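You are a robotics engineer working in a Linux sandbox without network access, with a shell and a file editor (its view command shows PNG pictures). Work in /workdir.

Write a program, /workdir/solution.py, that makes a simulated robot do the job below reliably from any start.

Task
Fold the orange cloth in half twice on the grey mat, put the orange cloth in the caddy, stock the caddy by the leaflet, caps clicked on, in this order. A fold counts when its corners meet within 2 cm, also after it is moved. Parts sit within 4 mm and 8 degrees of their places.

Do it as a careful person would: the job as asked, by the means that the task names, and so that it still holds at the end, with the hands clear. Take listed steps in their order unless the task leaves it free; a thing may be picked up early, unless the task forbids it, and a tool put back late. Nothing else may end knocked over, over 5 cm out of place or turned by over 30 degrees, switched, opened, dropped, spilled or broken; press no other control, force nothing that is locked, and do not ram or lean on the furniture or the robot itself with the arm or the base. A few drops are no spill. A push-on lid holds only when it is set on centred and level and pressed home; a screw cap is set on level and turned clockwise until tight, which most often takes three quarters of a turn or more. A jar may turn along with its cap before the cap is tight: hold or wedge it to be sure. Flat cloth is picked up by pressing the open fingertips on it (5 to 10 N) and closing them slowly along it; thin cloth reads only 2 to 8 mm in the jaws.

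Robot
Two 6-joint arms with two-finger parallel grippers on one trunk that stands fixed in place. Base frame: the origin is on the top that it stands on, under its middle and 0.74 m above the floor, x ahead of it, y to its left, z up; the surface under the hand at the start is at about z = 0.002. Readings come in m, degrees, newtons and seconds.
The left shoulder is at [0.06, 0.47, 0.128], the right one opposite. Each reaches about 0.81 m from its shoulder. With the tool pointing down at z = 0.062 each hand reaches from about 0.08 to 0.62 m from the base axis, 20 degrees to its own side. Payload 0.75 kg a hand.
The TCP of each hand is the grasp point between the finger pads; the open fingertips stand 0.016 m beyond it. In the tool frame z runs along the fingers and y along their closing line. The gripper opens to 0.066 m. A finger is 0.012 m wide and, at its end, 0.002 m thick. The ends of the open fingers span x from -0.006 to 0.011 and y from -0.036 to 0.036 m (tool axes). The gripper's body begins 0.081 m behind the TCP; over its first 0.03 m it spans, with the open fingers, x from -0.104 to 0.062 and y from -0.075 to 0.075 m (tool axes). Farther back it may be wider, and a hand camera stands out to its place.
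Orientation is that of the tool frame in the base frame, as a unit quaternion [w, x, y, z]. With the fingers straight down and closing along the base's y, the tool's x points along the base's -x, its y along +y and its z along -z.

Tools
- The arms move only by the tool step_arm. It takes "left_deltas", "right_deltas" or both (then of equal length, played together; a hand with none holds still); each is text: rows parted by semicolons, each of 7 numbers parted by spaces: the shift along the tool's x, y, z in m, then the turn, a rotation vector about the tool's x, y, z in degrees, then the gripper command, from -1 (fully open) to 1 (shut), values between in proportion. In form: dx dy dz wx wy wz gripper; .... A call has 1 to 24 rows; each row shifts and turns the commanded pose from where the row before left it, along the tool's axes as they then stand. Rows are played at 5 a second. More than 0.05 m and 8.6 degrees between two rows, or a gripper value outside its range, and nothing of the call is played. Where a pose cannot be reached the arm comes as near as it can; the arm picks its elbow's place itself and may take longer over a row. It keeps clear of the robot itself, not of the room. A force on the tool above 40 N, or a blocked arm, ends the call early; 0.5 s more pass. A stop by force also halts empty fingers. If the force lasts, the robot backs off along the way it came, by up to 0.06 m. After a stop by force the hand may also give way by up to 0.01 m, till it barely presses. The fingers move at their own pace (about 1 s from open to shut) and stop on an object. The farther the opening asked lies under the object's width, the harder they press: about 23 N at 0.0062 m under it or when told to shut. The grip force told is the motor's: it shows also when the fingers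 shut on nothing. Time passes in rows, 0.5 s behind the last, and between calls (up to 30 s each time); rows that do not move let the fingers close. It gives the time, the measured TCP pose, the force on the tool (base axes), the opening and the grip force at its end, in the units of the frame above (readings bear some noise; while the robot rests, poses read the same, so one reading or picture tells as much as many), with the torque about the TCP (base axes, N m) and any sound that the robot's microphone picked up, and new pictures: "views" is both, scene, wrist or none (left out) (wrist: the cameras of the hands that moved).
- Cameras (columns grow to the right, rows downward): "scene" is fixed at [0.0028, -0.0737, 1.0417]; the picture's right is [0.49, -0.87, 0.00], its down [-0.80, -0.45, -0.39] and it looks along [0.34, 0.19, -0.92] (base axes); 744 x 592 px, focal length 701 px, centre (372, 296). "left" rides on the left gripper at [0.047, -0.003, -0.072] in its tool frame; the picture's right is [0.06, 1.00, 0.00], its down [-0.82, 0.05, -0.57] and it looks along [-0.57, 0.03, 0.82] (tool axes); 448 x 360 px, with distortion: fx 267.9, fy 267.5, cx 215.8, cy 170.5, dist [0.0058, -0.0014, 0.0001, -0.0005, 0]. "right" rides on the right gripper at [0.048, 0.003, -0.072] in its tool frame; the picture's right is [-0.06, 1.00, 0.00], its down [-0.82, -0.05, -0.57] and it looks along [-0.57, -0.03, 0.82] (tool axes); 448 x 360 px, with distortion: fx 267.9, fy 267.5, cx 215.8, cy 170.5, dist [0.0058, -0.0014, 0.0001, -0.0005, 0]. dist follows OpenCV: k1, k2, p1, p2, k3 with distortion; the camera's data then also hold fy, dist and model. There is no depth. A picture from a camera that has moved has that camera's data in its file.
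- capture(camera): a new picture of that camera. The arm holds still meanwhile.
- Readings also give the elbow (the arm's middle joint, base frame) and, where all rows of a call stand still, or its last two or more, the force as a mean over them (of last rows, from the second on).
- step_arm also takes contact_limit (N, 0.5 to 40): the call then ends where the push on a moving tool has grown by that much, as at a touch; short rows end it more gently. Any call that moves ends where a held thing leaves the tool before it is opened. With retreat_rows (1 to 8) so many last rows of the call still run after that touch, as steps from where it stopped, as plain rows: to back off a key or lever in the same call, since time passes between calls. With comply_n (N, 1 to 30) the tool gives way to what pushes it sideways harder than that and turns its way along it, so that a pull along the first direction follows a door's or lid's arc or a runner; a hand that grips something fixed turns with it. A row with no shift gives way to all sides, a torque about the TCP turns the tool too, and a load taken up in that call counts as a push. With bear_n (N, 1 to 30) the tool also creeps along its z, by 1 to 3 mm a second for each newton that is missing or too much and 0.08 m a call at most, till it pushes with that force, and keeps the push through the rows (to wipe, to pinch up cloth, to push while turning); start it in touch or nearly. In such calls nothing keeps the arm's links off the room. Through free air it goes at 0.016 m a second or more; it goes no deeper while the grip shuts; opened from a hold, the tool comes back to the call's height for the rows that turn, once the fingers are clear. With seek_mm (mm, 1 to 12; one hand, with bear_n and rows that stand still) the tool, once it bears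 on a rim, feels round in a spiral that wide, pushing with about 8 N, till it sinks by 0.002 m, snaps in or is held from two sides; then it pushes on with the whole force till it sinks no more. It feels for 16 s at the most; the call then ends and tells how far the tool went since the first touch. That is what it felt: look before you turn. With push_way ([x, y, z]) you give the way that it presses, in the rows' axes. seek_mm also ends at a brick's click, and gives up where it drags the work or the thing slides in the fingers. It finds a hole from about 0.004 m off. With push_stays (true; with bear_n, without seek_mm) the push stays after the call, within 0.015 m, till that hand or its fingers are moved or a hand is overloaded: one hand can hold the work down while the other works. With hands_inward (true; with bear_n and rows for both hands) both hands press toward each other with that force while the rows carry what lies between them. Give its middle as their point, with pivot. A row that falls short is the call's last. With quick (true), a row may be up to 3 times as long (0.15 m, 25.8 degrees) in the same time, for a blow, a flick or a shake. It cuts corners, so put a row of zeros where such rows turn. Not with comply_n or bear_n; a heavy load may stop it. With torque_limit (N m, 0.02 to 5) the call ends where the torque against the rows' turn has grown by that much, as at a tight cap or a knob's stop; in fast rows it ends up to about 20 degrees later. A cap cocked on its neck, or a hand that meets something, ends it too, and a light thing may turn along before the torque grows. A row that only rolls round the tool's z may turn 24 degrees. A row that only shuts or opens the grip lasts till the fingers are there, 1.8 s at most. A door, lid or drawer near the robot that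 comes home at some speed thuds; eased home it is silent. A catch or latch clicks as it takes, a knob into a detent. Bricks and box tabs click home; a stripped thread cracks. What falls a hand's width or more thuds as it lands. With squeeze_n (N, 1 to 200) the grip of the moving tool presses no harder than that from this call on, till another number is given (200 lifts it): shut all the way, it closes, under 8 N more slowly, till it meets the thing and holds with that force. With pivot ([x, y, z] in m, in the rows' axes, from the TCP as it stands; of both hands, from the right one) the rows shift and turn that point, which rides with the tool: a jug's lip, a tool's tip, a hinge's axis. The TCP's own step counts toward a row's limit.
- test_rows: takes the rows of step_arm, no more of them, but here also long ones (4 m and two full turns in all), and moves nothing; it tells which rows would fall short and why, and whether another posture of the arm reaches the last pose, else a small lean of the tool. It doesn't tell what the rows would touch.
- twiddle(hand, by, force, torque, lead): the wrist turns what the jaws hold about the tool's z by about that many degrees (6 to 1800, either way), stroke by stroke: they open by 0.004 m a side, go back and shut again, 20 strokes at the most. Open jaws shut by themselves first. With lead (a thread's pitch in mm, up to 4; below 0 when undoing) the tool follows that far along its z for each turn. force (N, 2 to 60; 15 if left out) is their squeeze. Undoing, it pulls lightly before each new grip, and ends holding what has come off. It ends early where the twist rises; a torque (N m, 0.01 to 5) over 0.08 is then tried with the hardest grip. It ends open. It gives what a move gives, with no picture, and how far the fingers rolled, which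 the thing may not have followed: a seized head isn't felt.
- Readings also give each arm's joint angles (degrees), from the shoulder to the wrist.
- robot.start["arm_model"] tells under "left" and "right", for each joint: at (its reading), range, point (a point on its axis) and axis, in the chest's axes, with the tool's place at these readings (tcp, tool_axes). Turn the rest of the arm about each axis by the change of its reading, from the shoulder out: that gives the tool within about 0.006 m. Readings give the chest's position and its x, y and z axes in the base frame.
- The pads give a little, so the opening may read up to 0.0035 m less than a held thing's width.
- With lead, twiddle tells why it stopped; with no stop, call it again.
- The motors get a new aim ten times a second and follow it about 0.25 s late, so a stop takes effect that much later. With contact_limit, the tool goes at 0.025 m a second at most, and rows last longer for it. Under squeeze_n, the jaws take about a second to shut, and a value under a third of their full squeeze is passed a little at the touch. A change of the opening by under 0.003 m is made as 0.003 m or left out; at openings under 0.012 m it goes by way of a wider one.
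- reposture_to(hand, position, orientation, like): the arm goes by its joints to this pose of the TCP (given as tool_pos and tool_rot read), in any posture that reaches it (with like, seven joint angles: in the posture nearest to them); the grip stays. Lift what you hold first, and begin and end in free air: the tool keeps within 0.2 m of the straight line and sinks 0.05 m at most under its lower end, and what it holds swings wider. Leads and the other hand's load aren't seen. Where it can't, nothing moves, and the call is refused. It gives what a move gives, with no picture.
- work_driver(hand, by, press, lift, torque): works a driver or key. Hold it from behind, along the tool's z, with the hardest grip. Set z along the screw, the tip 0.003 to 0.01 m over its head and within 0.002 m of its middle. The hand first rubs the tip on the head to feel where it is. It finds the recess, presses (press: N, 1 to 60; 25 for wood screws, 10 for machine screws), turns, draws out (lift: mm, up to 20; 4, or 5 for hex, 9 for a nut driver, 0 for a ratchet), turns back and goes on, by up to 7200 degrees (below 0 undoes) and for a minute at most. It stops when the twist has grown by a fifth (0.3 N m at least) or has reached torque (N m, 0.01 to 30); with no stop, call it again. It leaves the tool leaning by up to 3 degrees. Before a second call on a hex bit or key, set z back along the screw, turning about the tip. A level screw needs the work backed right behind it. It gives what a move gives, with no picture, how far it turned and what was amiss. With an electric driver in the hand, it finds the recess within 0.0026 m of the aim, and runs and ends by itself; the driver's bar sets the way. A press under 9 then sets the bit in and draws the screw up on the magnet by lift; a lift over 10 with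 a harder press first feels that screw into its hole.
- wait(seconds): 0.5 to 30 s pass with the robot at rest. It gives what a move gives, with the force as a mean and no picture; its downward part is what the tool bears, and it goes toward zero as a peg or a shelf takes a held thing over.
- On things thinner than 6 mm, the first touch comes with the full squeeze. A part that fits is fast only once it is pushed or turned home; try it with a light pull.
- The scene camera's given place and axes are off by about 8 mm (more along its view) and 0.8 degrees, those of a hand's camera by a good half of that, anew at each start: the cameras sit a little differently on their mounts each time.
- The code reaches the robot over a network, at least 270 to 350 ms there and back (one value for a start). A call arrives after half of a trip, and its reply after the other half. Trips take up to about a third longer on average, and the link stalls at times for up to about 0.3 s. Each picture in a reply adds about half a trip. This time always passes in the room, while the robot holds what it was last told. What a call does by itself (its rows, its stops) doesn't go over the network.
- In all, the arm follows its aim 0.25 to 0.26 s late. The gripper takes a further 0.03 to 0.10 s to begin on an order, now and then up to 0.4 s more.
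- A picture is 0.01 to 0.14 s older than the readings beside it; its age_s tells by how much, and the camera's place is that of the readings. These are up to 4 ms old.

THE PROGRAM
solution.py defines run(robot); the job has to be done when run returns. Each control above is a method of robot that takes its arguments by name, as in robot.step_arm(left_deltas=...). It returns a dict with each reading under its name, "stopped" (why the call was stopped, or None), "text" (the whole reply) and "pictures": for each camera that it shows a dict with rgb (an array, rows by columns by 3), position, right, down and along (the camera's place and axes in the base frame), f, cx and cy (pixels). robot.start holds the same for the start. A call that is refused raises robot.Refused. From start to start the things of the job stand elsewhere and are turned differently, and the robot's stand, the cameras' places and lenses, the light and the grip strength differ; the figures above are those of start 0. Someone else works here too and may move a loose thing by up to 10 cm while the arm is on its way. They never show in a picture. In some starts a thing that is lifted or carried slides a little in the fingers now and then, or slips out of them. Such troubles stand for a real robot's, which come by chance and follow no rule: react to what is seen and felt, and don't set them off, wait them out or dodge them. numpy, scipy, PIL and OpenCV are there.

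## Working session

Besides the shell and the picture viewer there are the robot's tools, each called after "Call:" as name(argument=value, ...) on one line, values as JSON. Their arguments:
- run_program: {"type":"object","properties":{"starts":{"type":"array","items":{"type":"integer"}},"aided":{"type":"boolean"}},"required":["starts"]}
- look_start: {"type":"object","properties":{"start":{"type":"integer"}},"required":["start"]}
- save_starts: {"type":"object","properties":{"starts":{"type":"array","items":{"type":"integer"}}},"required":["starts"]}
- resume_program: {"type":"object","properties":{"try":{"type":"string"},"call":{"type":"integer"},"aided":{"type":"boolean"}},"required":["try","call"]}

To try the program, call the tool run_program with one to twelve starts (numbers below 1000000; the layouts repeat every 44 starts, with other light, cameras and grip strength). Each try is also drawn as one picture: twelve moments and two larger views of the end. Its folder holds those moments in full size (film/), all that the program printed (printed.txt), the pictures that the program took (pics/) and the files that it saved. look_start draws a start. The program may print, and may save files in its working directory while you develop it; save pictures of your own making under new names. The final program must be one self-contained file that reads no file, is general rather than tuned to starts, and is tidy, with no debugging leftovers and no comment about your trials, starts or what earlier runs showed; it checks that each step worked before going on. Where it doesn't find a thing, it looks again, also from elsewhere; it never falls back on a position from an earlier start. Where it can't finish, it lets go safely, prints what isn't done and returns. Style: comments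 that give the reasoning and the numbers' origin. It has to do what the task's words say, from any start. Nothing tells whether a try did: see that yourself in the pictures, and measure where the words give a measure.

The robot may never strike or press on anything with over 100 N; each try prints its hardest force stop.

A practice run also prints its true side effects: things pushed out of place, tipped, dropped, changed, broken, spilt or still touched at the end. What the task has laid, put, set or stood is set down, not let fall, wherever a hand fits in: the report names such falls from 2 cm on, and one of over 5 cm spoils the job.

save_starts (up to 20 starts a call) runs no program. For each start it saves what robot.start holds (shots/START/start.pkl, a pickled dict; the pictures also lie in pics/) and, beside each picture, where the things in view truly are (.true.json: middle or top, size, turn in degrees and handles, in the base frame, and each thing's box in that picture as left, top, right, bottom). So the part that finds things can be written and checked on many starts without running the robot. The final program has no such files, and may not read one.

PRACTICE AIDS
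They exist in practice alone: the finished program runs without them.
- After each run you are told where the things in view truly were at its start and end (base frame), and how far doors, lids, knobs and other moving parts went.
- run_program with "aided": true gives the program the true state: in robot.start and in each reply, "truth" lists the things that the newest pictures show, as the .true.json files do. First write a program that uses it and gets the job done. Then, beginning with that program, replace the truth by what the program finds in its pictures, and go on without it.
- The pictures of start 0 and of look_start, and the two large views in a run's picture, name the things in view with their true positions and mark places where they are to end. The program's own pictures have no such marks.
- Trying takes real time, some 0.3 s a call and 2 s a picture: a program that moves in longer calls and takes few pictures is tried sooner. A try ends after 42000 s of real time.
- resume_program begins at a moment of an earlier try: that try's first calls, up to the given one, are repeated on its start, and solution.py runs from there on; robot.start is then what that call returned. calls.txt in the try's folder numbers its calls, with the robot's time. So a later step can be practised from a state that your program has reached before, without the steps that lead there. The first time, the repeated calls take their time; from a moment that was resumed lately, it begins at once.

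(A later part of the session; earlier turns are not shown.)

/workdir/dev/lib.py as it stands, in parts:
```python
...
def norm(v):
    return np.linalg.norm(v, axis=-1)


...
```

Call:
run_program(starts=[316,317,318,319,320,321,322,323,324,325])

```text
start 316: the program ran to its end; ended at 1639 s after 652 calls; force stops 0; side effects: none; picture: runs/190_start316/film.png
truly, at the start (base frame, m): orange cloth middle [0.424, -0.127, 0.02], its own corners [[0.327, -0.078, 0.004], [0.379, -0.15, 0.003], [0.483, -0.235, 0.007], [0.49, -0.014, 0.004]], 37% lying open; caddy top [0.446, 0.25, 0.004], turned -90.0 degrees; white spray bottle middle [0.117, 0.15, 0.048], turned 85.0 degrees; red air blower middle [0.337, 0.418, 0.059], turned -103.0 degrees; yellow swab tube middle [0.229, 0.344, 0.039], turned -78.0 degrees; green putty pot middle [0.199, 0.255, 0.022], turned 10.0 degrees; blue bottle cap middle [0.461, 0.497, 0.015], turned -143.0 degrees; black tube cap middle [0.469, 0.409, 0.009], turned 55.0 degrees; green pot lid middle [0.038, 0.28, 0.008], turned 52.0 degrees; blue data plug middle [0.403, -0.495, 0.004], turned 90.0 degrees; yellow data plug middle [0.354, -0.495, 0.004], turned 90.0 degrees; blue data plug middle [0.451, -0.495, 0.004], turned 90.0 degrees; blue data lead middle [0.427, -0.403, 0.002]; yellow data lead middle [0.33, -0.403, 0.002]; red data lead middle [0.233, -0.403, 0.002]; disk test rig middle [0.325, -0.71, 0.056], turned -90.0 degrees
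truly, at the end (base frame, m): orange cloth middle [0.455, 0.277, 0.009], its own corners [[0.388, 0.21, 0.005], [0.386, 0.211, 0.006], [0.398, 0.207, 0.012], [0.418, 0.219, 0.01]], 26% lying open; grey mat top [0.375, -0.095, 0.002], turned -90.0 degrees; caddy top [0.444, 0.252, 0.004], turned -90.0 degrees; white spray bottle middle [0.317, 0.323, 0.052], turned 136.0 degrees; red air blower middle [0.317, 0.272, 0.063], turned -171.0 degrees; yellow swab tube middle [0.32, 0.223, 0.043], turned -145.0 degrees; green putty pot middle [0.318, 0.182, 0.026], turned 8.0 degrees; blue bottle cap middle [0.317, 0.323, 0.091], turned -170.0 degrees; black tube cap middle [0.32, 0.223, 0.081], turned 19.0 degrees; green pot lid middle [0.318, 0.182, 0.048], turned 81.0 degrees; red data plug middle [0.257, -0.495, 0.004], turned 90.0 degrees; yellow data plug middle [0.306, -0.495, 0.004], turned 90.0 degrees; red data lead middle [0.233, -0.403, 0.002]; yellow data lead middle [0.33, -0.403, 0.002]; yellow data plug middle [0.354, -0.495, 0.004], turned 90.0 degrees; teal cleaning caddy middle [0.413, 0.252, 0.017], turned -90.0 degrees

start 317: the program ran to its end; ended at 1675 s after 655 calls; force stops 0; side effects: none; picture: runs/190_start317/film.png
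truly, at the start (base frame, m): orange cloth middle [0.41, -0.216, 0.02], its own corners [[0.303, -0.185, 0.003], [0.367, -0.243, 0.003], [0.485, -0.309, 0.005], [0.464, -0.093, 0.004]], 38% lying open; grey mat top [0.375, -0.145, 0.002], turned -90.0 degrees; caddy top [0.446, 0.2, 0.004], turned -90.0 degrees; white spray bottle middle [0.407, 0.355, 0.048], turned -136.0 degrees; red air blower middle [0.173, 0.272, 0.059], turned 99.0 degrees; yellow swab tube middle [0.353, 0.356, 0.039], turned -154.0 degrees; green putty pot middle [0.201, 0.131, 0.022], turned -79.0 degrees; blue bottle cap middle [0.465, 0.422, 0.015], turned 58.0 degrees; black tube cap middle [0.233, 0.351, 0.009], turned -37.0 degrees; green pot lid middle [0.399, 0.429, 0.008], turned 110.0 degrees; teal cleaning caddy middle [0.415, 0.2, 0.017], turned -90.0 degrees; leaflet middle [0.65, 0.283, 0.133], turned -90.0 degrees
truly, at the end (base frame, m): orange cloth middle [0.449, 0.211, 0.008], its own corners [[0.397, 0.136, 0.013], [0.404, 0.131, 0.005], [0.4, 0.138, 0.028], [0.395, 0.136, 0.017]], 26% lying open; grey mat top [0.375, -0.145, 0.002], turned -90.0 degrees; caddy top [0.446, 0.2, 0.004], turned -90.0 degrees; white spray bottle middle [0.322, 0.271, 0.052], turned -155.0 degrees; red air blower middle [0.32, 0.22, 0.063], turned 107.0 degrees; yellow swab tube middle [0.32, 0.17, 0.043], turned -44.0 degrees; green putty pot middle [0.32, 0.129, 0.026], turned -75.0 degrees; blue bottle cap middle [0.322, 0.271, 0.091], turned 28.0 degrees; black tube cap middle [0.32, 0.17, 0.081], turned -112.0 degrees; green pot lid middle [0.32, 0.129, 0.048], turned 24.0 degrees; red data lead middle [0.233, -0.453, 0.002]; yellow data lead middle [0.33, -0.453, 0.002]; red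 data plug middle [0.257, -0.545, 0.004], turned 90.0 degrees; yellow data plug middle [0.306, -0.545, 0.004], turned 90.0 degrees; yellow data plug middle [0.354, -0.545, 0.004], turned 90.0 degrees; blue data lead middle [0.427, -0.453, 0.002]

start 318: the program ran to its end; ended at 918 s after 374 calls; force stops 0; side effects: none; picture: runs/190_start318/film.png
truly, at the start (base frame, m): orange cloth middle [0.404, -0.106, 0.019], its own corners [[0.293, -0.09, 0.003], [0.357, -0.139, 0.003], [0.496, -0.185, 0.005], [0.439, 0.023, 0.004]], 40% lying open; caddy top [0.446, 0.2, 0.004], turned -90.0 degrees; white spray bottle middle [0.247, 0.123, 0.048], turned -156.0 degrees; red air blower middle [0.387, 0.364, 0.059], turned 163.0 degrees; yellow swab tube middle [0.295, 0.338, 0.039], turned 134.0 degrees; green putty pot middle [0.183, 0.157, 0.022], turned 73.0 degrees; blue bottle cap middle [0.509, 0.375, 0.015], turned 149.0 degrees; black tube cap middle [0.5, 0.456, 0.009], turned 145.0 degrees; green pot lid middle [0.119, 0.289, 0.008], turned -73.0 degrees; teal cleaning caddy middle [0.415, 0.2, 0.017], turned -90.0 degrees; leaflet middle [0.644, 0.285, 0.133], turned -90.0 degrees
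truly, at the end (base frame, m): orange cloth middle [0.453, 0.218, 0.008], its own corners [[0.399, 0.141, 0.006], [0.398, 0.143, 0.008], [0.403, 0.143, 0.01], [0.401, 0.14, 0.005]], 26% lying open; grey mat top [0.375, -0.145, 0.002], turned -90.0 degrees; white spray bottle middle [0.32, 0.271, 0.052], turned -134.0 degrees; green putty pot middle [0.321, 0.131, 0.026], turned 48.0 degrees; black tube cap middle [0.321, 0.171, 0.081], turned -152.0 degrees; green pot lid middle [0.321, 0.131, 0.048], turned -85.0 degrees; red data lead middle [0.233, -0.453, 0.002]; yellow data lead middle [0.33, -0.453, 0.002]; red data plug middle [0.257, -0.545, 0.004], turned 90.0 degrees; yellow data plug middle [0.306, -0.545, 0.004], turned 90.0 degrees; red data plug middle [0.209, -0.545, 0.004], turned 90.0 degrees; yellow data plug middle [0.354, -0.545, 0.004], turned 90.0 degrees; blue data lead middle [0.427, -0.453, 0.002]; blue data plug middle [0.403, -0.545, 0.004], turned 90.0 degrees; teal cleaning caddy middle [0.415, 0.2, 0.017], turned -90.0 degrees; blue data plug middle [0.451, -0.545, 0.004], turned 90.0 degrees

start 319: the program ran to its end; ended at 872 s after 371 calls; force stops 0; side effects: none; picture: runs/190_start319/film.png
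truly, at the start (base frame, m): orange cloth middle [0.409, -0.131, 0.02], its own corners [[0.308, -0.095, 0.003], [0.364, -0.154, 0.003], [0.497, -0.215, 0.004], [0.466, -0.018, 0.004]], 35% lying open; grey mat top [0.375, -0.145, 0.002], turned -90.0 degrees; caddy top [0.446, 0.2, 0.004], turned -90.0 degrees; white spray bottle middle [0.214, 0.332, 0.048], turned -147.0 degrees; red air blower middle [0.145, 0.156, 0.059], turned -89.0 degrees; yellow swab tube middle [0.223, 0.4, 0.039], turned -37.0 degrees; green putty pot middle [0.228, 0.173, 0.022], turned 97.0 degrees; blue bottle cap middle [0.42, 0.369, 0.015], turned -100.0 degrees; black tube cap middle [0.226, 0.266, 0.009], turned -104.0 degrees; green pot lid middle [0.218, 0.099, 0.008], turned 111.0 degrees; blue data lead middle [0.427, -0.453, 0.002]; yellow data lead middle [0.33, -0.453, 0.002]; blue data plug middle [0.403, -0.545, 0.004], turned 90.0 degrees; yellow data plug middle [0.354, -0.545, 0.004], turned 90.0 degrees; blue data plug middle [0.451, -0.545, 0.004], turned 90.0 degrees; red data lead middle [0.233, -0.453, 0.002]
truly, at the end (base frame, m): orange cloth middle [0.444, 0.214, 0.008], its own corners [[0.389, 0.138, 0.015], [0.397, 0.136, 0.017], [0.389, 0.138, 0.005], [0.389, 0.14, 0.009]], 26% lying open; grey mat top [0.375, -0.145, 0.002], turned -90.0 degrees; caddy top [0.446, 0.2, 0.004], turned -90.0 degrees; white spray bottle middle [0.322, 0.27, 0.052], turned -132.0 degrees; red air blower middle [0.32, 0.22, 0.063], turned -66.0 degrees; yellow swab tube middle [0.321, 0.171, 0.043], turned 80.0 degrees; green putty pot middle [0.322, 0.13, 0.026], turned 58.0 degrees; blue bottle cap middle [0.322, 0.27, 0.091], turned -117.0 degrees; black tube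 cap middle [0.321, 0.171, 0.081], turned -33.0 degrees; green pot lid middle [0.322, 0.13, 0.048], turned 98.0 degrees; yellow data lead middle [0.33, -0.453, 0.002]; red data lead middle [0.233, -0.453, 0.002]; yellow data plug middle [0.306, -0.545, 0.004], turned 90.0 degrees; yellow data plug middle [0.354, -0.545, 0.004], turned 90.0 degrees; blue data lead middle [0.427, -0.453, 0.002]; blue data plug middle [0.403, -0.545, 0.004], turned 90.0 degrees

start 320: the program ran to its end; ended at 1055 s after 428 calls; force stops 0; side effects: none; picture: runs/190_start320/film.png
truly, at the start (base frame, m): orange cloth middle [0.424, -0.208, 0.021], its own corners [[0.34, -0.151, 0.019], [0.372, -0.226, 0.003], [0.445, -0.31, 0.004], [0.482, -0.122, 0.003]], 26% lying open; grey mat top [0.375, -0.145, 0.002], turned -90.0 degrees; caddy top [0.446, 0.2, 0.004], turned -90.0 degrees; white spray bottle middle [0.341, 0.369, 0.048], turned -8.0 degrees; red air blower middle [0.231, 0.41, 0.059], turned -104.0 degrees; yellow swab tube middle [0.161, 0.14, 0.039], turned 145.0 degrees; green putty pot middle [0.129, 0.253, 0.022], turned -52.0 degrees; blue bottle cap middle [0.439, 0.372, 0.015], turned -76.0 degrees; black tube cap middle [0.331, 0.432, 0.009], turned 43.0 degrees; green pot lid middle [0.438, 0.433, 0.008], turned 174.0 degrees; teal cleaning caddy middle [0.415, 0.2, 0.017], turned -90.0 degrees; leaflet middle [0.644, 0.285, 0.133], turned -90.0 degrees
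truly, at the end (base frame, m): orange cloth middle [0.445, 0.224, 0.009], its own corners [[0.386, 0.149, 0.005], [0.388, 0.15, 0.007], [0.39, 0.15, 0.008], [0.396, 0.147, 0.015]], 25% lying open; grey mat top [0.375, -0.145, 0.002], turned -90.0 degrees; caddy top [0.446, 0.2, 0.004], turned -90.0 degrees; white spray bottle middle [0.32, 0.271, 0.052], turned -27.0 degrees; red air blower middle [0.32, 0.22, 0.063], turned -139.0 degrees; yellow swab tube middle [0.322, 0.17, 0.043], turned -51.0 degrees; green putty pot middle [0.322, 0.129, 0.026], turned -41.0 degrees; blue bottle cap middle [0.32, 0.271, 0.091], turned -69.0 degrees; black tube cap middle [0.322, 0.17, 0.081], turned -33.0 degrees; green pot lid middle [0.322, 0.129, 0.048], turned 96.0 degrees; red data lead middle [0.233, -0.453, 0.002]; yellow data lead middle [0.33, -0.453, 0.002]; red data plug middle [0.257, -0.545, 0.004], turned 90.0 degrees; yellow data plug middle [0.306, -0.545, 0.004], turned 90.0 degrees; red data plug middle [0.209, -0.545, 0.004], turned 90.0 degrees; yellow data plug middle [0.354, -0.545, 0.004], turned 90.0 degrees

start 321: the program ran to its end; ended at 1297 s after 500 calls; force stops 0; side effects: none; picture: runs/190_start321/film.png
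truly, at the start (base frame, m): orange cloth middle [0.429, -0.126, 0.021], its own corners [[0.334, -0.089, 0.017], [0.381, -0.143, 0.003], [0.457, -0.232, 0.003], [0.437, -0.041, 0.016]], 26% lying open; grey mat top [0.375, -0.145, 0.002], turned -90.0 degrees; caddy top [0.446, 0.2, 0.004], turned -90.0 degrees; white spray bottle middle [0.508, 0.342, 0.048], turned 3.0 degrees; red air blower middle [0.03, 0.262, 0.059], turned -130.0 degrees; yellow swab tube middle [0.096, -0.011, 0.039], turned 13.0 degrees; green putty pot middle [0.445, 0.343, 0.022], turned 78.0 degrees; blue bottle cap middle [0.314, 0.339, 0.015], turned -63.0 degrees; black tube cap middle [0.409, 0.42, 0.009], turned -51.0 degrees; green pot lid middle [0.191, 0.188, 0.008], turned -171.0 degrees; teal cleaning caddy middle [0.415, 0.2, 0.017], turned -90.0 degrees; leaflet middle [0.644, 0.285, 0.133], turned -90.0 degrees; yellow data lead middle [0.33, -0.453, 0.002]; blue data lead middle [0.427, -0.453, 0.002]; red data lead middle [0.233, -0.453, 0.002]
truly, at the end (base frame, m): orange cloth middle [0.451, 0.211, 0.008], its own corners [[0.409, 0.133, 0.007], [0.4, 0.131, 0.007], [0.404, 0.13, 0.014], [0.41, 0.132, 0.006]], 27% lying open; grey mat top [0.375, -0.145, 0.002], turned -90.0 degrees; caddy top [0.446, 0.2, 0.004], turned -90.0 degrees; white spray bottle middle [0.32, 0.271, 0.052], turned 11.0 degrees; red air blower middle [0.32, 0.219, 0.063], turned -85.0 degrees; yellow swab tube middle [0.322, 0.169, 0.043], turned 153.0 degrees; green putty pot middle [0.322, 0.127, 0.026], turned 83.0 degrees; blue bottle cap middle [0.32, 0.271, 0.091], turned -163.0 degrees; black tube cap middle [0.322, 0.169, 0.081], turned -128.0 degrees; green pot lid middle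 [0.322, 0.127, 0.048], turned 171.0 degrees; red data lead middle [0.233, -0.453, 0.002]; yellow data lead middle [0.33, -0.453, 0.002]; red data plug middle [0.257, -0.545, 0.004], turned 90.0 degrees; yellow data plug middle [0.306, -0.545, 0.004], turned 90.0 degrees; yellow data plug middle [0.354, -0.545, 0.004], turned 90.0 degrees; blue data lead middle [0.427, -0.453, 0.002]

start 322: the program ran to its end; ended at 1364 s after 530 calls; force stops 0; side effects: none; picture: runs/190_start322/film.png
truly, at the start (base frame, m): orange cloth middle [0.43, -0.206, 0.019], its own corners [[0.321, -0.177, 0.003], [0.379, -0.245, 0.003], [0.508, -0.305, 0.003], [0.496, -0.087, 0.004]], 39% lying open; grey mat top [0.375, -0.145, 0.002], turned -90.0 degrees; caddy top [0.391, 0.095, 0.006], turned 175.0 degrees; white spray bottle middle [0.225, 0.374, 0.048], turned 158.0 degrees; red air blower middle [0.207, 0.256, 0.059], turned -168.0 degrees; yellow swab tube middle [0.145, 0.233, 0.039], turned -52.0 degrees; green putty pot middle [0.122, 0.07, 0.022], turned -161.0 degrees; blue bottle cap middle [0.506, 0.376, 0.015], turned -136.0 degrees; black tube cap middle [0.437, 0.395, 0.009], turned -132.0 degrees; green pot lid middle [0.277, 0.302, 0.008], turned -104.0 degrees; teal cleaning caddy middle [0.394, 0.126, 0.018], turned 175.0 degrees; leaflet middle [0.644, 0.285, 0.133], turned -90.0 degrees
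truly, at the end (base frame, m): orange cloth middle [0.395, 0.108, 0.01], its own corners [[0.344, 0.034, 0.022], [0.341, 0.035, 0.01], [0.338, 0.034, 0.013], [0.338, 0.036, 0.014]], 26% lying open; grey mat top [0.375, -0.145, 0.002], turned -90.0 degrees; caddy top [0.391, 0.095, 0.006], turned 175.0 degrees; white spray bottle middle [0.471, 0.215, 0.052], turned 136.0 degrees; red air blower middle [0.419, 0.22, 0.063], turned -168.0 degrees; yellow swab tube middle [0.374, 0.222, 0.043], turned 10.0 degrees; green putty pot middle [0.33, 0.226, 0.026], turned -164.0 degrees; blue bottle cap middle [0.471, 0.216, 0.091], turned -20.0 degrees; black tube cap middle [0.374, 0.222, 0.081], turned -129.0 degrees; green pot lid middle [0.33, 0.226, 0.048], turned -38.0 degrees; red data lead middle [0.233, -0.453, 0.002]; yellow data lead middle [0.33, -0.453, 0.002]; yellow data plug middle [0.306, -0.545, 0.004], turned 90.0 degrees; yellow data plug middle [0.354, -0.545, 0.004], turned 90.0 degrees; blue data lead middle [0.427, -0.453, 0.002]; blue data plug middle [0.403, -0.545, 0.004], turned 90.0 degrees

start 323: the program ran to its end; ended at 989 s after 399 calls; force stops 0; side effects: none; picture: runs/190_start323/film.png
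truly, at the start (base frame, m): orange cloth middle [0.406, -0.023, 0.017], its own corners [[0.298, -0.047, 0.003], [0.38, -0.063, 0.003], [0.497, -0.081, 0.004], [0.396, 0.115, 0.004]], 40% lying open; grey mat top [0.375, -0.095, 0.002], turned -90.0 degrees; caddy top [0.446, 0.25, 0.004], turned -90.0 degrees; white spray bottle middle [0.094, 0.263, 0.048], turned -79.0 degrees; red air blower middle [0.191, 0.324, 0.059], turned -44.0 degrees; yellow swab tube middle [0.229, 0.169, 0.039], turned 135.0 degrees; green putty pot middle [0.135, -0.003, 0.022], turned -4.0 degrees; blue bottle cap middle [0.415, 0.391, 0.015], turned -177.0 degrees; black tube cap middle [0.197, 0.394, 0.009], turned -121.0 degrees; green pot lid middle [0.218, 0.48, 0.008], turned 146.0 degrees; teal cleaning caddy middle [0.415, 0.25, 0.017], turned -90.0 degrees; leaflet middle [0.644, 0.335, 0.133], turned -90.0 degrees
truly, at the end (base frame, m): orange cloth middle [0.451, 0.27, 0.008], its own corners [[0.396, 0.197, 0.011], [0.399, 0.195, 0.012], [0.395, 0.194, 0.005], [0.394, 0.196, 0.008]], 26% lying open; grey mat top [0.375, -0.095, 0.002], turned -90.0 degrees; caddy top [0.446, 0.25, 0.004], turned -90.0 degrees; white spray bottle middle [0.32, 0.319, 0.052], turned -29.0 degrees; red air blower middle [0.319, 0.27, 0.063], turned -44.0 degrees; yellow swab tube middle [0.321, 0.22, 0.043], turned -83.0 degrees; green putty pot middle [0.321, 0.18, 0.026], turned -24.0 degrees; blue bottle cap middle [0.32, 0.319, 0.091], turned -105.0 degrees; black tube cap middle [0.321, 0.22, 0.081], turned 176.0 degrees; green pot lid middle [0.321, 0.18, 0.048], turned 59.0 degrees; red data plug middle [0.257, -0.495, 0.004], turned 90.0 degrees; yellow data plug middle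 [0.306, -0.495, 0.004], turned 90.0 degrees; red data lead middle [0.233, -0.403, 0.002]; yellow data lead middle [0.33, -0.403, 0.002]; yellow data plug middle [0.354, -0.495, 0.004], turned 90.0 degrees; teal cleaning caddy middle [0.415, 0.25, 0.017], turned -90.0 degrees

start 324: the program ran to its end; ended at 801 s after 335 calls; force stops 0; side effects: none; picture: runs/190_start324/film.png
truly, at the start (base frame, m): orange cloth middle [0.408, -0.164, 0.02], its own corners [[0.301, -0.169, 0.004], [0.377, -0.2, 0.003], [0.516, -0.221, 0.005], [0.405, -0.029, 0.004]], 39% lying open; grey mat top [0.375, -0.195, 0.002], turned -90.0 degrees; caddy top [0.446, 0.15, 0.004], turned -90.0 degrees; white spray bottle middle [0.178, 0.119, 0.048], turned -115.0 degrees; red air blower middle [0.194, 0.211, 0.059], turned 159.0 degrees; yellow swab tube middle [0.373, 0.363, 0.039], turned 39.0 degrees; green putty pot middle [0.124, -0.024, 0.022], turned -55.0 degrees; blue bottle cap middle [0.481, 0.393, 0.015], turned 54.0 degrees; black tube cap middle [0.297, 0.325, 0.009], turned -130.0 degrees; green pot lid middle [0.182, 0.293, 0.008], turned -73.0 degrees; teal cleaning caddy middle [0.415, 0.15, 0.017], turned -90.0 degrees; leaflet middle [0.644, 0.235, 0.133], turned -90.0 degrees
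truly, at the end (base frame, m): orange cloth middle [0.448, 0.165, 0.009], its own corners [[0.396, 0.09, 0.018], [0.4, 0.091, 0.018], [0.4, 0.088, 0.005], [0.4, 0.088, 0.008]], 25% lying open; grey mat top [0.375, -0.195, 0.002], turned -90.0 degrees; caddy top [0.445, 0.152, 0.004], turned -90.0 degrees; white spray bottle middle [0.32, 0.223, 0.052], turned -88.0 degrees; red air blower middle [0.319, 0.172, 0.063], turned 173.0 degrees; yellow swab tube middle [0.32, 0.123, 0.043], turned -17.0 degrees; green putty pot middle [0.319, 0.081, 0.026], turned -129.0 degrees; blue bottle cap middle [0.32, 0.223, 0.091], turned 35.0 degrees; black tube cap middle [0.32, 0.123, 0.081], turned 173.0 degrees; green pot lid middle [0.319, 0.081, 0.048], turned -92.0 degrees; yellow data lead middle [0.33, -0.503, 0.002]; red data lead middle [0.233, -0.503, 0.002]; yellow data plug middle [0.306, -0.595, 0.004], turned 90.0 degrees; red data plug middle [0.257, -0.595, 0.004], turned 90.0 degrees; blue data lead middle [0.427, -0.503, 0.002]; yellow data plug middle [0.354, -0.595, 0.004], turned 90.0 degrees

start 325: the program ran to its end; ended at 1130 s after 470 calls; force stops 0; side effects: none; picture: runs/190_start325/film.png
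truly, at the start (base frame, m): orange cloth middle [0.431, -0.144, 0.02], its own corners [[0.322, -0.104, 0.007], [0.384, -0.17, 0.003], [0.5, -0.24, 0.006], [0.483, -0.031, 0.004]], 35% lying open; grey mat top [0.375, -0.095, 0.002], turned -90.0 degrees; caddy top [0.446, 0.25, 0.004], turned -90.0 degrees; white spray bottle middle [0.24, 0.187, 0.048], turned -80.0 degrees; red air blower middle [0.48, 0.435, 0.059], turned -172.0 degrees; yellow swab tube middle [0.109, 0.022, 0.039], turned 126.0 degrees; green putty pot middle [0.256, 0.382, 0.022], turned 5.0 degrees; blue bottle cap middle [0.481, 0.493, 0.015], turned -103.0 degrees; black tube cap middle [0.356, 0.419, 0.009], turned -126.0 degrees; green pot lid middle [0.165, 0.356, 0.008], turned -104.0 degrees; teal cleaning caddy middle [0.415, 0.25, 0.017], turned -90.0 degrees; leaflet middle [0.644, 0.335, 0.133], turned -90.0 degrees
truly, at the end (base frame, m): orange cloth middle [0.453, 0.263, 0.008], its own corners [[0.403, 0.186, 0.017], [0.415, 0.195, 0.006], [0.404, 0.184, 0.009], [0.4, 0.188, 0.014]], 26% lying open; grey mat top [0.375, -0.095, 0.002], turned -90.0 degrees; caddy top [0.446, 0.248, 0.004], turned -89.0 degrees; white spray bottle middle [0.32, 0.318, 0.052], turned -53.0 degrees; red air blower middle [0.32, 0.267, 0.063], turned 144.0 degrees; yellow swab tube middle [0.322, 0.218, 0.043], turned -122.0 degrees; green putty pot middle [0.323, 0.175, 0.026], turned -49.0 degrees; blue bottle cap middle [0.32, 0.318, 0.091], turned 168.0 degrees; black tube cap middle [0.322, 0.218, 0.081], turned 133.0 degrees; green pot lid middle [0.323, 0.175, 0.048], turned -135.0 degrees; red data plug middle [0.257, -0.495, 0.004], turned 90.0 degrees; yellow data plug middle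 [0.306, -0.495, 0.004], turned 90.0 degrees; red data lead middle [0.233, -0.403, 0.002]; yellow data lead middle [0.33, -0.403, 0.002]; yellow data plug middle [0.354, -0.495, 0.004], turned 90.0 degrees; teal cleaning caddy middle [0.415, 0.248, 0.017], turned -89.0 degrees
```

```bash
cd /workdir && python - <<'E'
import numpy as np, itertools
C={316:[[0.388, 0.21, 0.005], [0.386, 0.211, 0.006], [0.398, 0.207, 0.012], [0.418, 0.219, 0.01]],
317:[[0.397, 0.136, 0.013], [0.404, 0.131, 0.005], [0.4, 0.138, 0.028], [0.395, 0.136, 0.017]],
318:[[0.399, 0.141, 0.006], [0.398, 0.143, 0.008], [0.403, 0.143, 0.01], [0.401, 0.14, 0.005]],
319:[[0.389, 0.138, 0.015], [0.397, 0.136, 0.017], [0.389, 0.138, 0.005], [0.389, 0.14, 0.009]],
320:[[0.386, 0.149, 0.005], [0.388, 0.15, 0.007], [0.39, 0.15, 0.008], [0.396, 0.147, 0.015]],
321:[[0.409, 0.133, 0.007], [0.4, 0.131, 0.007], [0.404, 0.13, 0.014], [0.41, 0.132, 0.006]],
322:[[0.344, 0.034, 0.022], [0.341, 0.035, 0.01], [0.338, 0.034, 0.013], [0.338, 0.036, 0.014]],
323:[[0.396, 0.197, 0.011], [0.399, 0.195, 0.012], [0.395, 0.194, 0.005], [0.394, 0.196, 0.008]],
324:[[0.396, 0.09, 0.018], [0.4, 0.091, 0.018], [0.4, 0.088, 0.005], [0.4, 0.088, 0.008]],
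325:[[0.403, 0.186, 0.017], [0.415, 0.195, 0.006], [0.404, 0.184, 0.009], [0.4, 0.188, 0.014]]}
for s,c in C.items():
    c=np.array(c);print(s,round(max(np.linalg.norm(a-b) for a,b in itertools.combinations(c,2))*1e3,1),end='; ')
E
echo; (python dev/u.py 190_start316 600 > /tmp/a.txt; python dev/u.py 190_start321 450 >/tmp/c.txt) & python dev/u.py 190_start317 600 > /tmp/b.txt;  python dev/u.py 190_start322 450 >/tmp/d.txt; wait; for f in a b c d; do echo == $f; cut -c1-150 /tmp/$f.txt; done
```

```text
316 33.2; 317 24.4; 318 6.2; 319 14.6; 320 14.3; 321 10.2; 322 12.4; 323 8.1; 324 13.7; 325 18.6; 
== a
39 0.382 [212, 108, 164, 188] [1, 2, 7, 10] fur 1841  False False False [ 451. -118.]
65 0.953 [262, 273, 264, 285] [2, 1, 6, 5] fur 0 [-19, -6, -17, 9, 4, 3, 7, 6] False False False [ 387. -121.]
78 1.016 [279, 279, 277, 283] [4, 2, 1, 5] fur 0 [0, -2, -4, 4, 6, 4, 4, 5] True False False [ 344. -121.]
118 1.016 [279, 279, 276, 282] [4, 1, 1, 4] fur 0 [1, 0, -5, 1, 6, 4, 4, 5] True False False [ 344. -121.]
141 0.535 [142, 285, 147, 282] [1, 4, 7, 0] fur 0  False True False [352. -41.]
224 0.290 [151, 159, 143, 143] [0, 17, 4, 1] fur 13  False False False [270. -35.]
250 0.381 [226, 146, 328, 115] [25, 1, 68, 9] fur 1317  False False False [ 372. -116.]
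274 0.448 [185, 58, 195, 197] [0, 47, 1, 56] fur 1413  False False False [ 251. -123.]
296 0.980 [283, 278, 265, 277] [5, 5, 2, 23] fur 0 [5, -1, -19, -3, 8, 6, 4, 22] False False False [ 375. -148.]
309 1.009 [280, 282, 276, 279] [2, 3, 0, 27] fur 0 [4, 2, -2, -3, 5, 5, 3, 27] False False False [ 332. -150.]
320 1.003 [280, 277, 276, 282] [1, 3, 0, 28] fur 0 [2, -2, -4, 2, 4, 4, 3, 30] False False False [ 346. -155.]
333 1.011 [281, 281, 277, 280] [1, 3, 1, 28] fur 0 [2, 1, 1, -2, 3, 4, 4, 29] False False False [ 331. -157.]
344 1.007 [281, 278, 278, 281] [1, 3, 0, 31] fur 0 [2, -2, -1, 2, 3, 4, 3, 34] False False False [ 347. -160.]
367 0.936 [256, 281, 257, 278] [1, 2, 0, 21] fur 154 [-10, 4, -24, -3, 3, 8, 2, 21] False False False [ 295. -119.]
378 1.022 [280, 281, 280, 281] [2, 4, 3, 12] fur 0 [-1, 2, 0, 1, 3, 6, 6, 14] False False False [ 336. -123.]
389 1.024 [280, 282, 280, 280] [2, 3, 1, 10] fur 0 [1, 3, 0, -1, 3, 6, 4, 11] False False False [ 326. -124.]
401 1.022 [280, 280, 280, 282] [1, 2, 2, 13] fur 0 [1, 3, -2, -1, 4, 4, 4, 13] False False False [ 349. -128.]
411 1.024 [280, 281, 280, 280] [1, 1, 1, 11] fur 0 [2, 3, 0, -1, 3, 4, 4, 12] False False False [ 332. -129.]
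441 1.022 [280, 282, 280, 279] [1, 2, 1, 11] fur 0 [3, 2, 0, -3, 4, 4, 4, 11] False False False [ 332. -129.]
461 0.531 [138, 287, 147, 284] [1, 2, 6, 3] fur 0  False True False [351. -45.]
542 0.255 [146, 146, 142, 124] [2, 6, 7, 1] fur 0  False False True [275. -41.]
== b
38 0.396 [188, 157, 180, 198] [9, 41, 15, 5] fur 2158  False False False [ 432. -208.]
67 0.410 [189, 99, 129, 136] [18, 34, 8, 6] fur 1586  False False False [ 259. -123.]
94 0.387 [166, 108, 119, 121] [19, 37, 5, 5] fur 1571  False False False [ 257. -131.]
119 0.404 [346, 176, 221, 126] [11, 85, 0, 23] fur 924  False False False [ 354. -124.]
143 0.406 [211, 142, 145, 105] [1, 11, 15, 4] fur 1134  False False False [ 255. -134.]
166 0.920 [282, 258, 258, 277] [17, 8, 10, 13] fur 30 [-2, -23, -19, -4, 18, 5, 13, 14] False False False [ 381. -118.]
180 0.986 [272, 278, 272, 278] [15, 1, 7, 6] fur 47 [1, 0, -8, 0, 17, 4, 9, 8] False False False [ 329. -117.]
193 0.993 [279, 277, 267, 278] [15, 1, 9, 2] fur 0 [2, 0, -2, 0, 17, 4, 10, 6] False False False [ 359. -119.]
204 1.008 [276, 278, 275, 281] [12, 2, 6, 2] fur 10 [3, 2, -2, 4, 16, 3, 9, 6] False False False [ 326. -125.]
216 1.005 [279, 277, 269, 283] [6, 1, 6, 1] fur 0 [0, 1, 0, 3, 9, 2, 9, 5] True False False [ 353. -127.]
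250 1.003 [281, 278, 268, 280] [8, 1, 6, 1] fur 0 [3, 1, 0, -1, 9, 3, 9, 5] True False False [ 354. -128.]
272 0.529 [139, 289, 149, 279] [3, 3, 19, 1] fur 164  False False False [350. -39.]
297 0.390 [223, 192, 153, 122] [1, 8, 20, 0] fur 1219  False False False [ 351. -125.]
329 0.392 [289, 198, 144, 171] [43, 6, 20, 0] fur 1491  False False False [ 347. -125.]
350 0.835 [270, 270, 271, 209] [4, 19, 5, 3] fur 978  False False False [ 279. -132.]
378 0.904 [275, 281, 252, 244] [9, 1, 6, 4] fur 1337 [-4, 2, -26, -16, 17, 4, 5, 6] False False False [ 288. -130.]
392 1.010 [280, 275, 283, 275] [4, 1, 6, 0] fur 28 [1, -1, 1, 0, 7, 5, 6, 5] True False False [ 328. -133.]
402 1.013 [276, 282, 279, 276] [4, 3, 4, 2] fur 52 [2, 4, -1, -1, 7, 3, 5, 5] True False False [ 316. -133.]
437 1.012 [277, 282, 278, 276] [8, 4, 3, 2] fur 46 [3, 3, -2, -2, 10, 3, 4, 6] False False False [ 316. -133.]
457 0.531 [139, 286, 147, 283] [2, 8, 6, 0] fur 0  False True False [352. -37.]
539 0.272 [141, 145, 145, 144] [0, 3, 5, 3] fur 44  False False True [275. -31.]
== c
38 0.278 [185, 95, 133, 151] [1, 4, 8, 5] fur 2023  False False False [ 442. -128.]
66 0.502 [157, 221, 283, 180] [1, 9, 11, 31] fur 1291  False False False [222. -97.]
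81 0.503 [193, 223, 341, 189] [0, 10, 11, 60] fur 1295  False False False [222. -97.]
113 0.585 [244, 109, 253, 238] [7, 1, 6, 13] fur 2370  False False False [ 259. -168.]
137 0.852 [287, 230, 228, 292] [16, 9, 1, 7] fur 90  False False False [ 396. -111.]
160 0.856 [251, 254, 241, 284] [17, 13, 9, 6] fur 556  False False False [ 280. -157.]
185 0.925 [275, 264, 251, 287] [8, 7, 18, 7] fur 523 [-7, -14, -27, 15, 13, 8, 20, 8] False False False [ 381. -120.]
197 0.987 [282, 268, 268, 286] [9, 1, 8, 8] fur 46 [2, -4, -12, 5, 11, 4, 12, 6] False False False [ 346. -124.]
209 0.990 [284, 273, 261, 284] [6, 1, 10, 2] fur 0 [0, -6, -4, 4, 6, 4, 12, 6] False False False [ 360. -124.]
222 1.008 [282, 278, 272, 283] [5, 0, 14, 2] fur 0 [1, -1, -5, 6, 8, 2, 16, 4] False False False [ 340. -131.]
233 1.009 [282, 276, 271, 283] [4, 1, 10, 1] fur 0 [2, -2, -3, 5, 7, 2, 12, 5] False False False [ 357. -132.]
244 1.005 [281, 278, 270, 281] [4, 1, 9, 1] fur 54 [2, 2, -8, 4, 7, 3, 12, 4] False False False [ 336. -130.]
274 1.004 [282, 278, 270, 280] [2, 0, 8, 1] fur 20 [2, 2, -8, 3, 6, 3, 12, 4] False False False [ 336. -131.]
295 0.530 [142, 284, 145, 284] [2, 4, 10, 1] fur 0  False True False [349. -39.]
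336 0.280 [144, 143, 144, 154] [2, 6, 4, 3] fur 63  False False True [266. -32.]
== d
52 0.403 [168, 177, 182, 220] [34, 1, 35, 2] fur 1651  False False False [ 451. -196.]
78 0.938 [262, 274, 255, 282] [5, 2, 9, 3] fur 0 [-15, -7, -23, 8, 10, 3, 9, 2] False False False [ 382. -176.]
93 1.005 [276, 279, 274, 281] [7, 1, 1, 2] fur 0 [-3, -1, -4, 2, 8, 4, 4, 4] True False False [ 337. -175.]
107 1.017 [276, 278, 278, 282] [1, 1, 1, 1] fur 0 [0, -3, -1, 5, 5, 2, 4, 3] True False False [ 357. -180.]
136 0.533 [141, 282, 146, 284] [2, 3, 6, 2] fur 0  False True False [ 348. -134.]
178 0.245 [143, 130, 145, 129] [2, 2, 7, 4] fur 1292  False False False [ 272. -124.]
203 0.402 [190, 134, 286, 155] [5, 1, 18, 44] fur 1736  False False False [ 349. -173.]
227 0.403 [207, 111, 143, 150] [3, 8, 11, 15] fur 2735  False False False [ 255. -195.]
251 0.947 [254, 272, 283, 275] [11, 2, 5, 3] fur 155 [-26, 7, 0, -8, 10, 2, 6, 4] False False False [ 294. -189.]
263 1.014 [279, 276, 278, 281] [10, 2, 2, 0] fur 0 [1, -3, -1, 3, 11, 5, 4, 3] False False False [ 343. -193.]
275 1.008 [275, 275, 278, 283] [8, 1, 1, 1] fur 0 [-2, -1, 2, 1, 9, 6, 4, 3] True False False [ 333. -199.]
285 1.026 [279, 278, 281, 283] [10, 1, 1, 0] fur 0 [2, -1, 2, 4, 11, 5, 4, 2] False False False [ 357. -201.]
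298 1.023 [276, 278, 281, 282] [7, 0, 0, 1] fur 0 [2, 0, 2, 3, 9, 5, 3, 3] False False False [ 348. -207.]
330 1.020 [277, 279, 281, 279] [6, 0, 0, 0] fur 0 [3, 1, 1, 0, 8, 5, 3, 2] True False False [ 347. -208.]
351 0.535 [141, 282, 147, 285] [4, 3, 5, 1] fur 0  False True False [ 346. -136.]
420 0.270 [144, 134, 145, 149] [1, 0, 4, 5] fur 0  False False True [ 270. -125.]
```

```bash
cd /workdir && python - <<'E'
import glob,cv2,numpy as np
ims=[]
for s,lo,hi in ((316,160,226),(316,460,570),(317,455,570)):
    f=[p for p in sorted(glob.glob(f'runs/190_start{s}/pics/*_right.png')) if lo<=int(p.split('/')[-1][:3])<=hi]
    g=[p for p in sorted(glob.glob(f'runs/190_start{s}/pics/*_left.png')) if hi>500 and 552<=int(p.split('/')[-1][:3])][:3]
    f=f[-5:] if hi<500 else f[-8:]+g[1:]
    print(s,[p.split('/')[-1][:3] for p in f])
    for p in f:
        im=cv2.resize(cv2.imread(p),None,fx=.78,fy=.78)[:230];cv2.putText(im,'%d %s'%(s,p.split('/')[-1][:5]),(4,18),0,.6,(255,255,255),2);ims.append(im)
while len(ims)%5: ims.append(ims[0]*0)
cv2.imwrite('dev/v/a.png',np.vstack([np.hstack(ims[i:i+5]) for i in range(0,len(ims),5)]))
E
sed -n '/^def press_corner/,/^def strip_places/p;/^def untuck/,/^def press_corner/p;/^def is_stowed/,/^def carry_out/p' src/g_fold.py | grep -v "#DBG$"; sed -n '/^def rub/,/^def [a-z_]*(.*/p' src/g_cloth.py
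```

```text
316 ['213', '222', '224', '225', '226']
316 ['515', '523', '532', '540', '542', '543', '544', '562', '563', '564']
317 ['512', '521', '529', '537', '539', '540', '541', '561', '562', '563']
def untuck(arms, room, sheet):
    """Roll out a small corner that stays tucked under: it sticks to the mat when the cloth on it is rubbed inward.

    Gives the way that it was rubbed, as spread() does, so that the next tug takes the wave out.
    """
    frame, gaps = sheet.taut().frame(0), sheet.taut().shape(0)[1]
    corner = frame[gaps.argmax()]
    inward = unit(frame.mean(0) - corner)
    tip = at_height(corner + inward * (gaps.max() + 0.007), CLOTH_Z)
    stance = best_stance(room, {"right": [(0, tip, (yaw, lean, 0)) for yaw in range(0, 360, 20) for lean in LEANS]}, 0, (0, 0.05))
    if stance and come_down(arms, sheet, stance, 0):
        for force in (5, 8):
            rub(arms, "right", stance["right"], 0, force, inward * 0.025)
    return np.sign(inward[0])


def press_corner(arms, room, sheet):
def press_corner(arms, room, sheet):
    """Pat the far left corner flat, from the inside outward. It ends at the bottom, where a curl would not show."""
    corner, near, _, right = sheet.taut().frame(0)
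    ways = unit(np.array([right, near]) - corner)
    stance = best_stance(room, {"left": [(0, at_height(corner + 0.016 * ways.sum(0), CLOTH_Z), (yaw, lean, 0))
                                         for yaw in range(0, 360, 15) for lean in LEANS]}, 0.012, (0, 0.05))
    if stance:
        travel(arms, {"right": PARKED["right"], **raised(stance, 0.05)})
        for insets in ((0.026, 0.026), (0.01, 0.026), (0.026, 0.01), (0.01, 0.01)):
            rub(arms, "left", (corner + insets @ ways, stance["left"][1]), 0.012, 8)


def strip_places(world):
def is_stowed(sheet, world):
    """Whether it lies within the tray's walls, still smooth, square and about a quarter of the cloth in size."""
    beyond = np.abs(world.own("caddy", sheet.rim) - TRAY_MIDDLE)[:, :2] - TRAY_HALF
    notch = sheet.shape(FOLD_WAY)[1][1]
    return beyond.max() < 0.02 and 0.19 < sheet.area < 0.31 and notch < 0.016 and sheet.furrows() < FURROWS


DRAW_Z = 0.06       # the corner is drawn this high: over the tray's wall, with the rest still trailing


def stow(arms, room, sheet):
    """Draw the packet over the tray's wall by the corner where both creases meet.

    Hung up it would curl into a cone, in which the layers part; trailing low they keep together.
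    It meets the wall corner first, so that its sides ride up, and swings in line inside the tray.
    """
    _, free, _, closed = sheet.frame(FOLD_WAY)
    trail, tray = heading(closed - free), room.world.point("caddy", TRAY_MIDDLE)
    inward = 90 + wrap(heading(room.world.pose("caddy")[1][:, 0]), 90)
    # The inner finger stands on four layers. Banked, the outer one still reaches the mat and takes them all.
    # Turned off the diagonal, it takes a poorer hold but needs less room beside the caddy.
    choices = [(5 * abs(off), at_height(closed - toward(trail) * 0.018, MAT_TOP), (trail + off + 90 * flip, lean, 9 * flip))
               for flip in (1, -1) for off in (0, -9, -18, -27, -36) for lean in LEANS]
    stops = [at_height(closed - toward(trail) * 0.03, DRAW_Z)]
    # The path crosses the tray 8 degrees past its diagonal, as the packet lags, and ends in its far corner.
    stops += [at_height(tray + rot_z(inward - 37) @ [ahead, left, 0], z) for ahead, left, z in (
        (-0.13, 0, DRAW_Z), (-0.06, 0.003, DRAW_Z), (0, 0.006, 0.055), (0.045, 0.009, 0.04), (0.08, 0.011, 0.016))]
    for stance in good_stances(room, {"left": choices}, WIDE_NIP, (0, 0.05)):
        plan, lag = [stance], trail
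        for before, tip in zip([stops[0], *stops], stops):
            # The wrist follows the packet, which swings in like a trailer on a bar of 0.12.
            step = at_height(tip - before, 0)
            lag += wrap(heading(step) - lag) * (1 - np.exp(-norm(step) / 0.12))
            plan.append(plan[-1] and carried(room, plan[-1], {"left": tip}, {"left": stance["left"][1][0] + lag - trail}))
        if plan[-1]:
            break
    else:
        raise Trouble("there is no way to draw the cloth into the caddy")
    travel(arms, {"right": PARKED["right"]})
    if come_down(arms, sheet, stance, WIDE_NIP, 0.009):
        yaw, _, bank = stance["left"][1]
        if nip(arms, "left", toward(yaw + 90 * np.sign(bank)), 5):
            for place in plan[1:]:
                arms.move("left", tip_pose(*place["left"]), step=0.01)
        let_go(arms, stance)


def carry_out(arms, room, sheet, step, ready, done):
def rub(arms, side, place, opening, force, shift=None):
    """Press the fingertips on the cloth, draw them along if there is a shift, and lift them off."""
    arms.jaws[side] = opening
    arms.move(side, raised({side: place}, 0.045)[side])
    lower(arms, {side: place}, 0.008)
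    arms.play({side: [(arms.joints(side), opening)] * 7}, **downward(arms, side, force))
    if shift is not None:
        track = arms.track({side: [shifted(arms, side, shift)]}, 0.003)[side]
        arms.play({side: track + track[-1:] * 2}, **downward(arms, side, force))
    rise(arms, [side])


def holds_cloth(arms, side):
```

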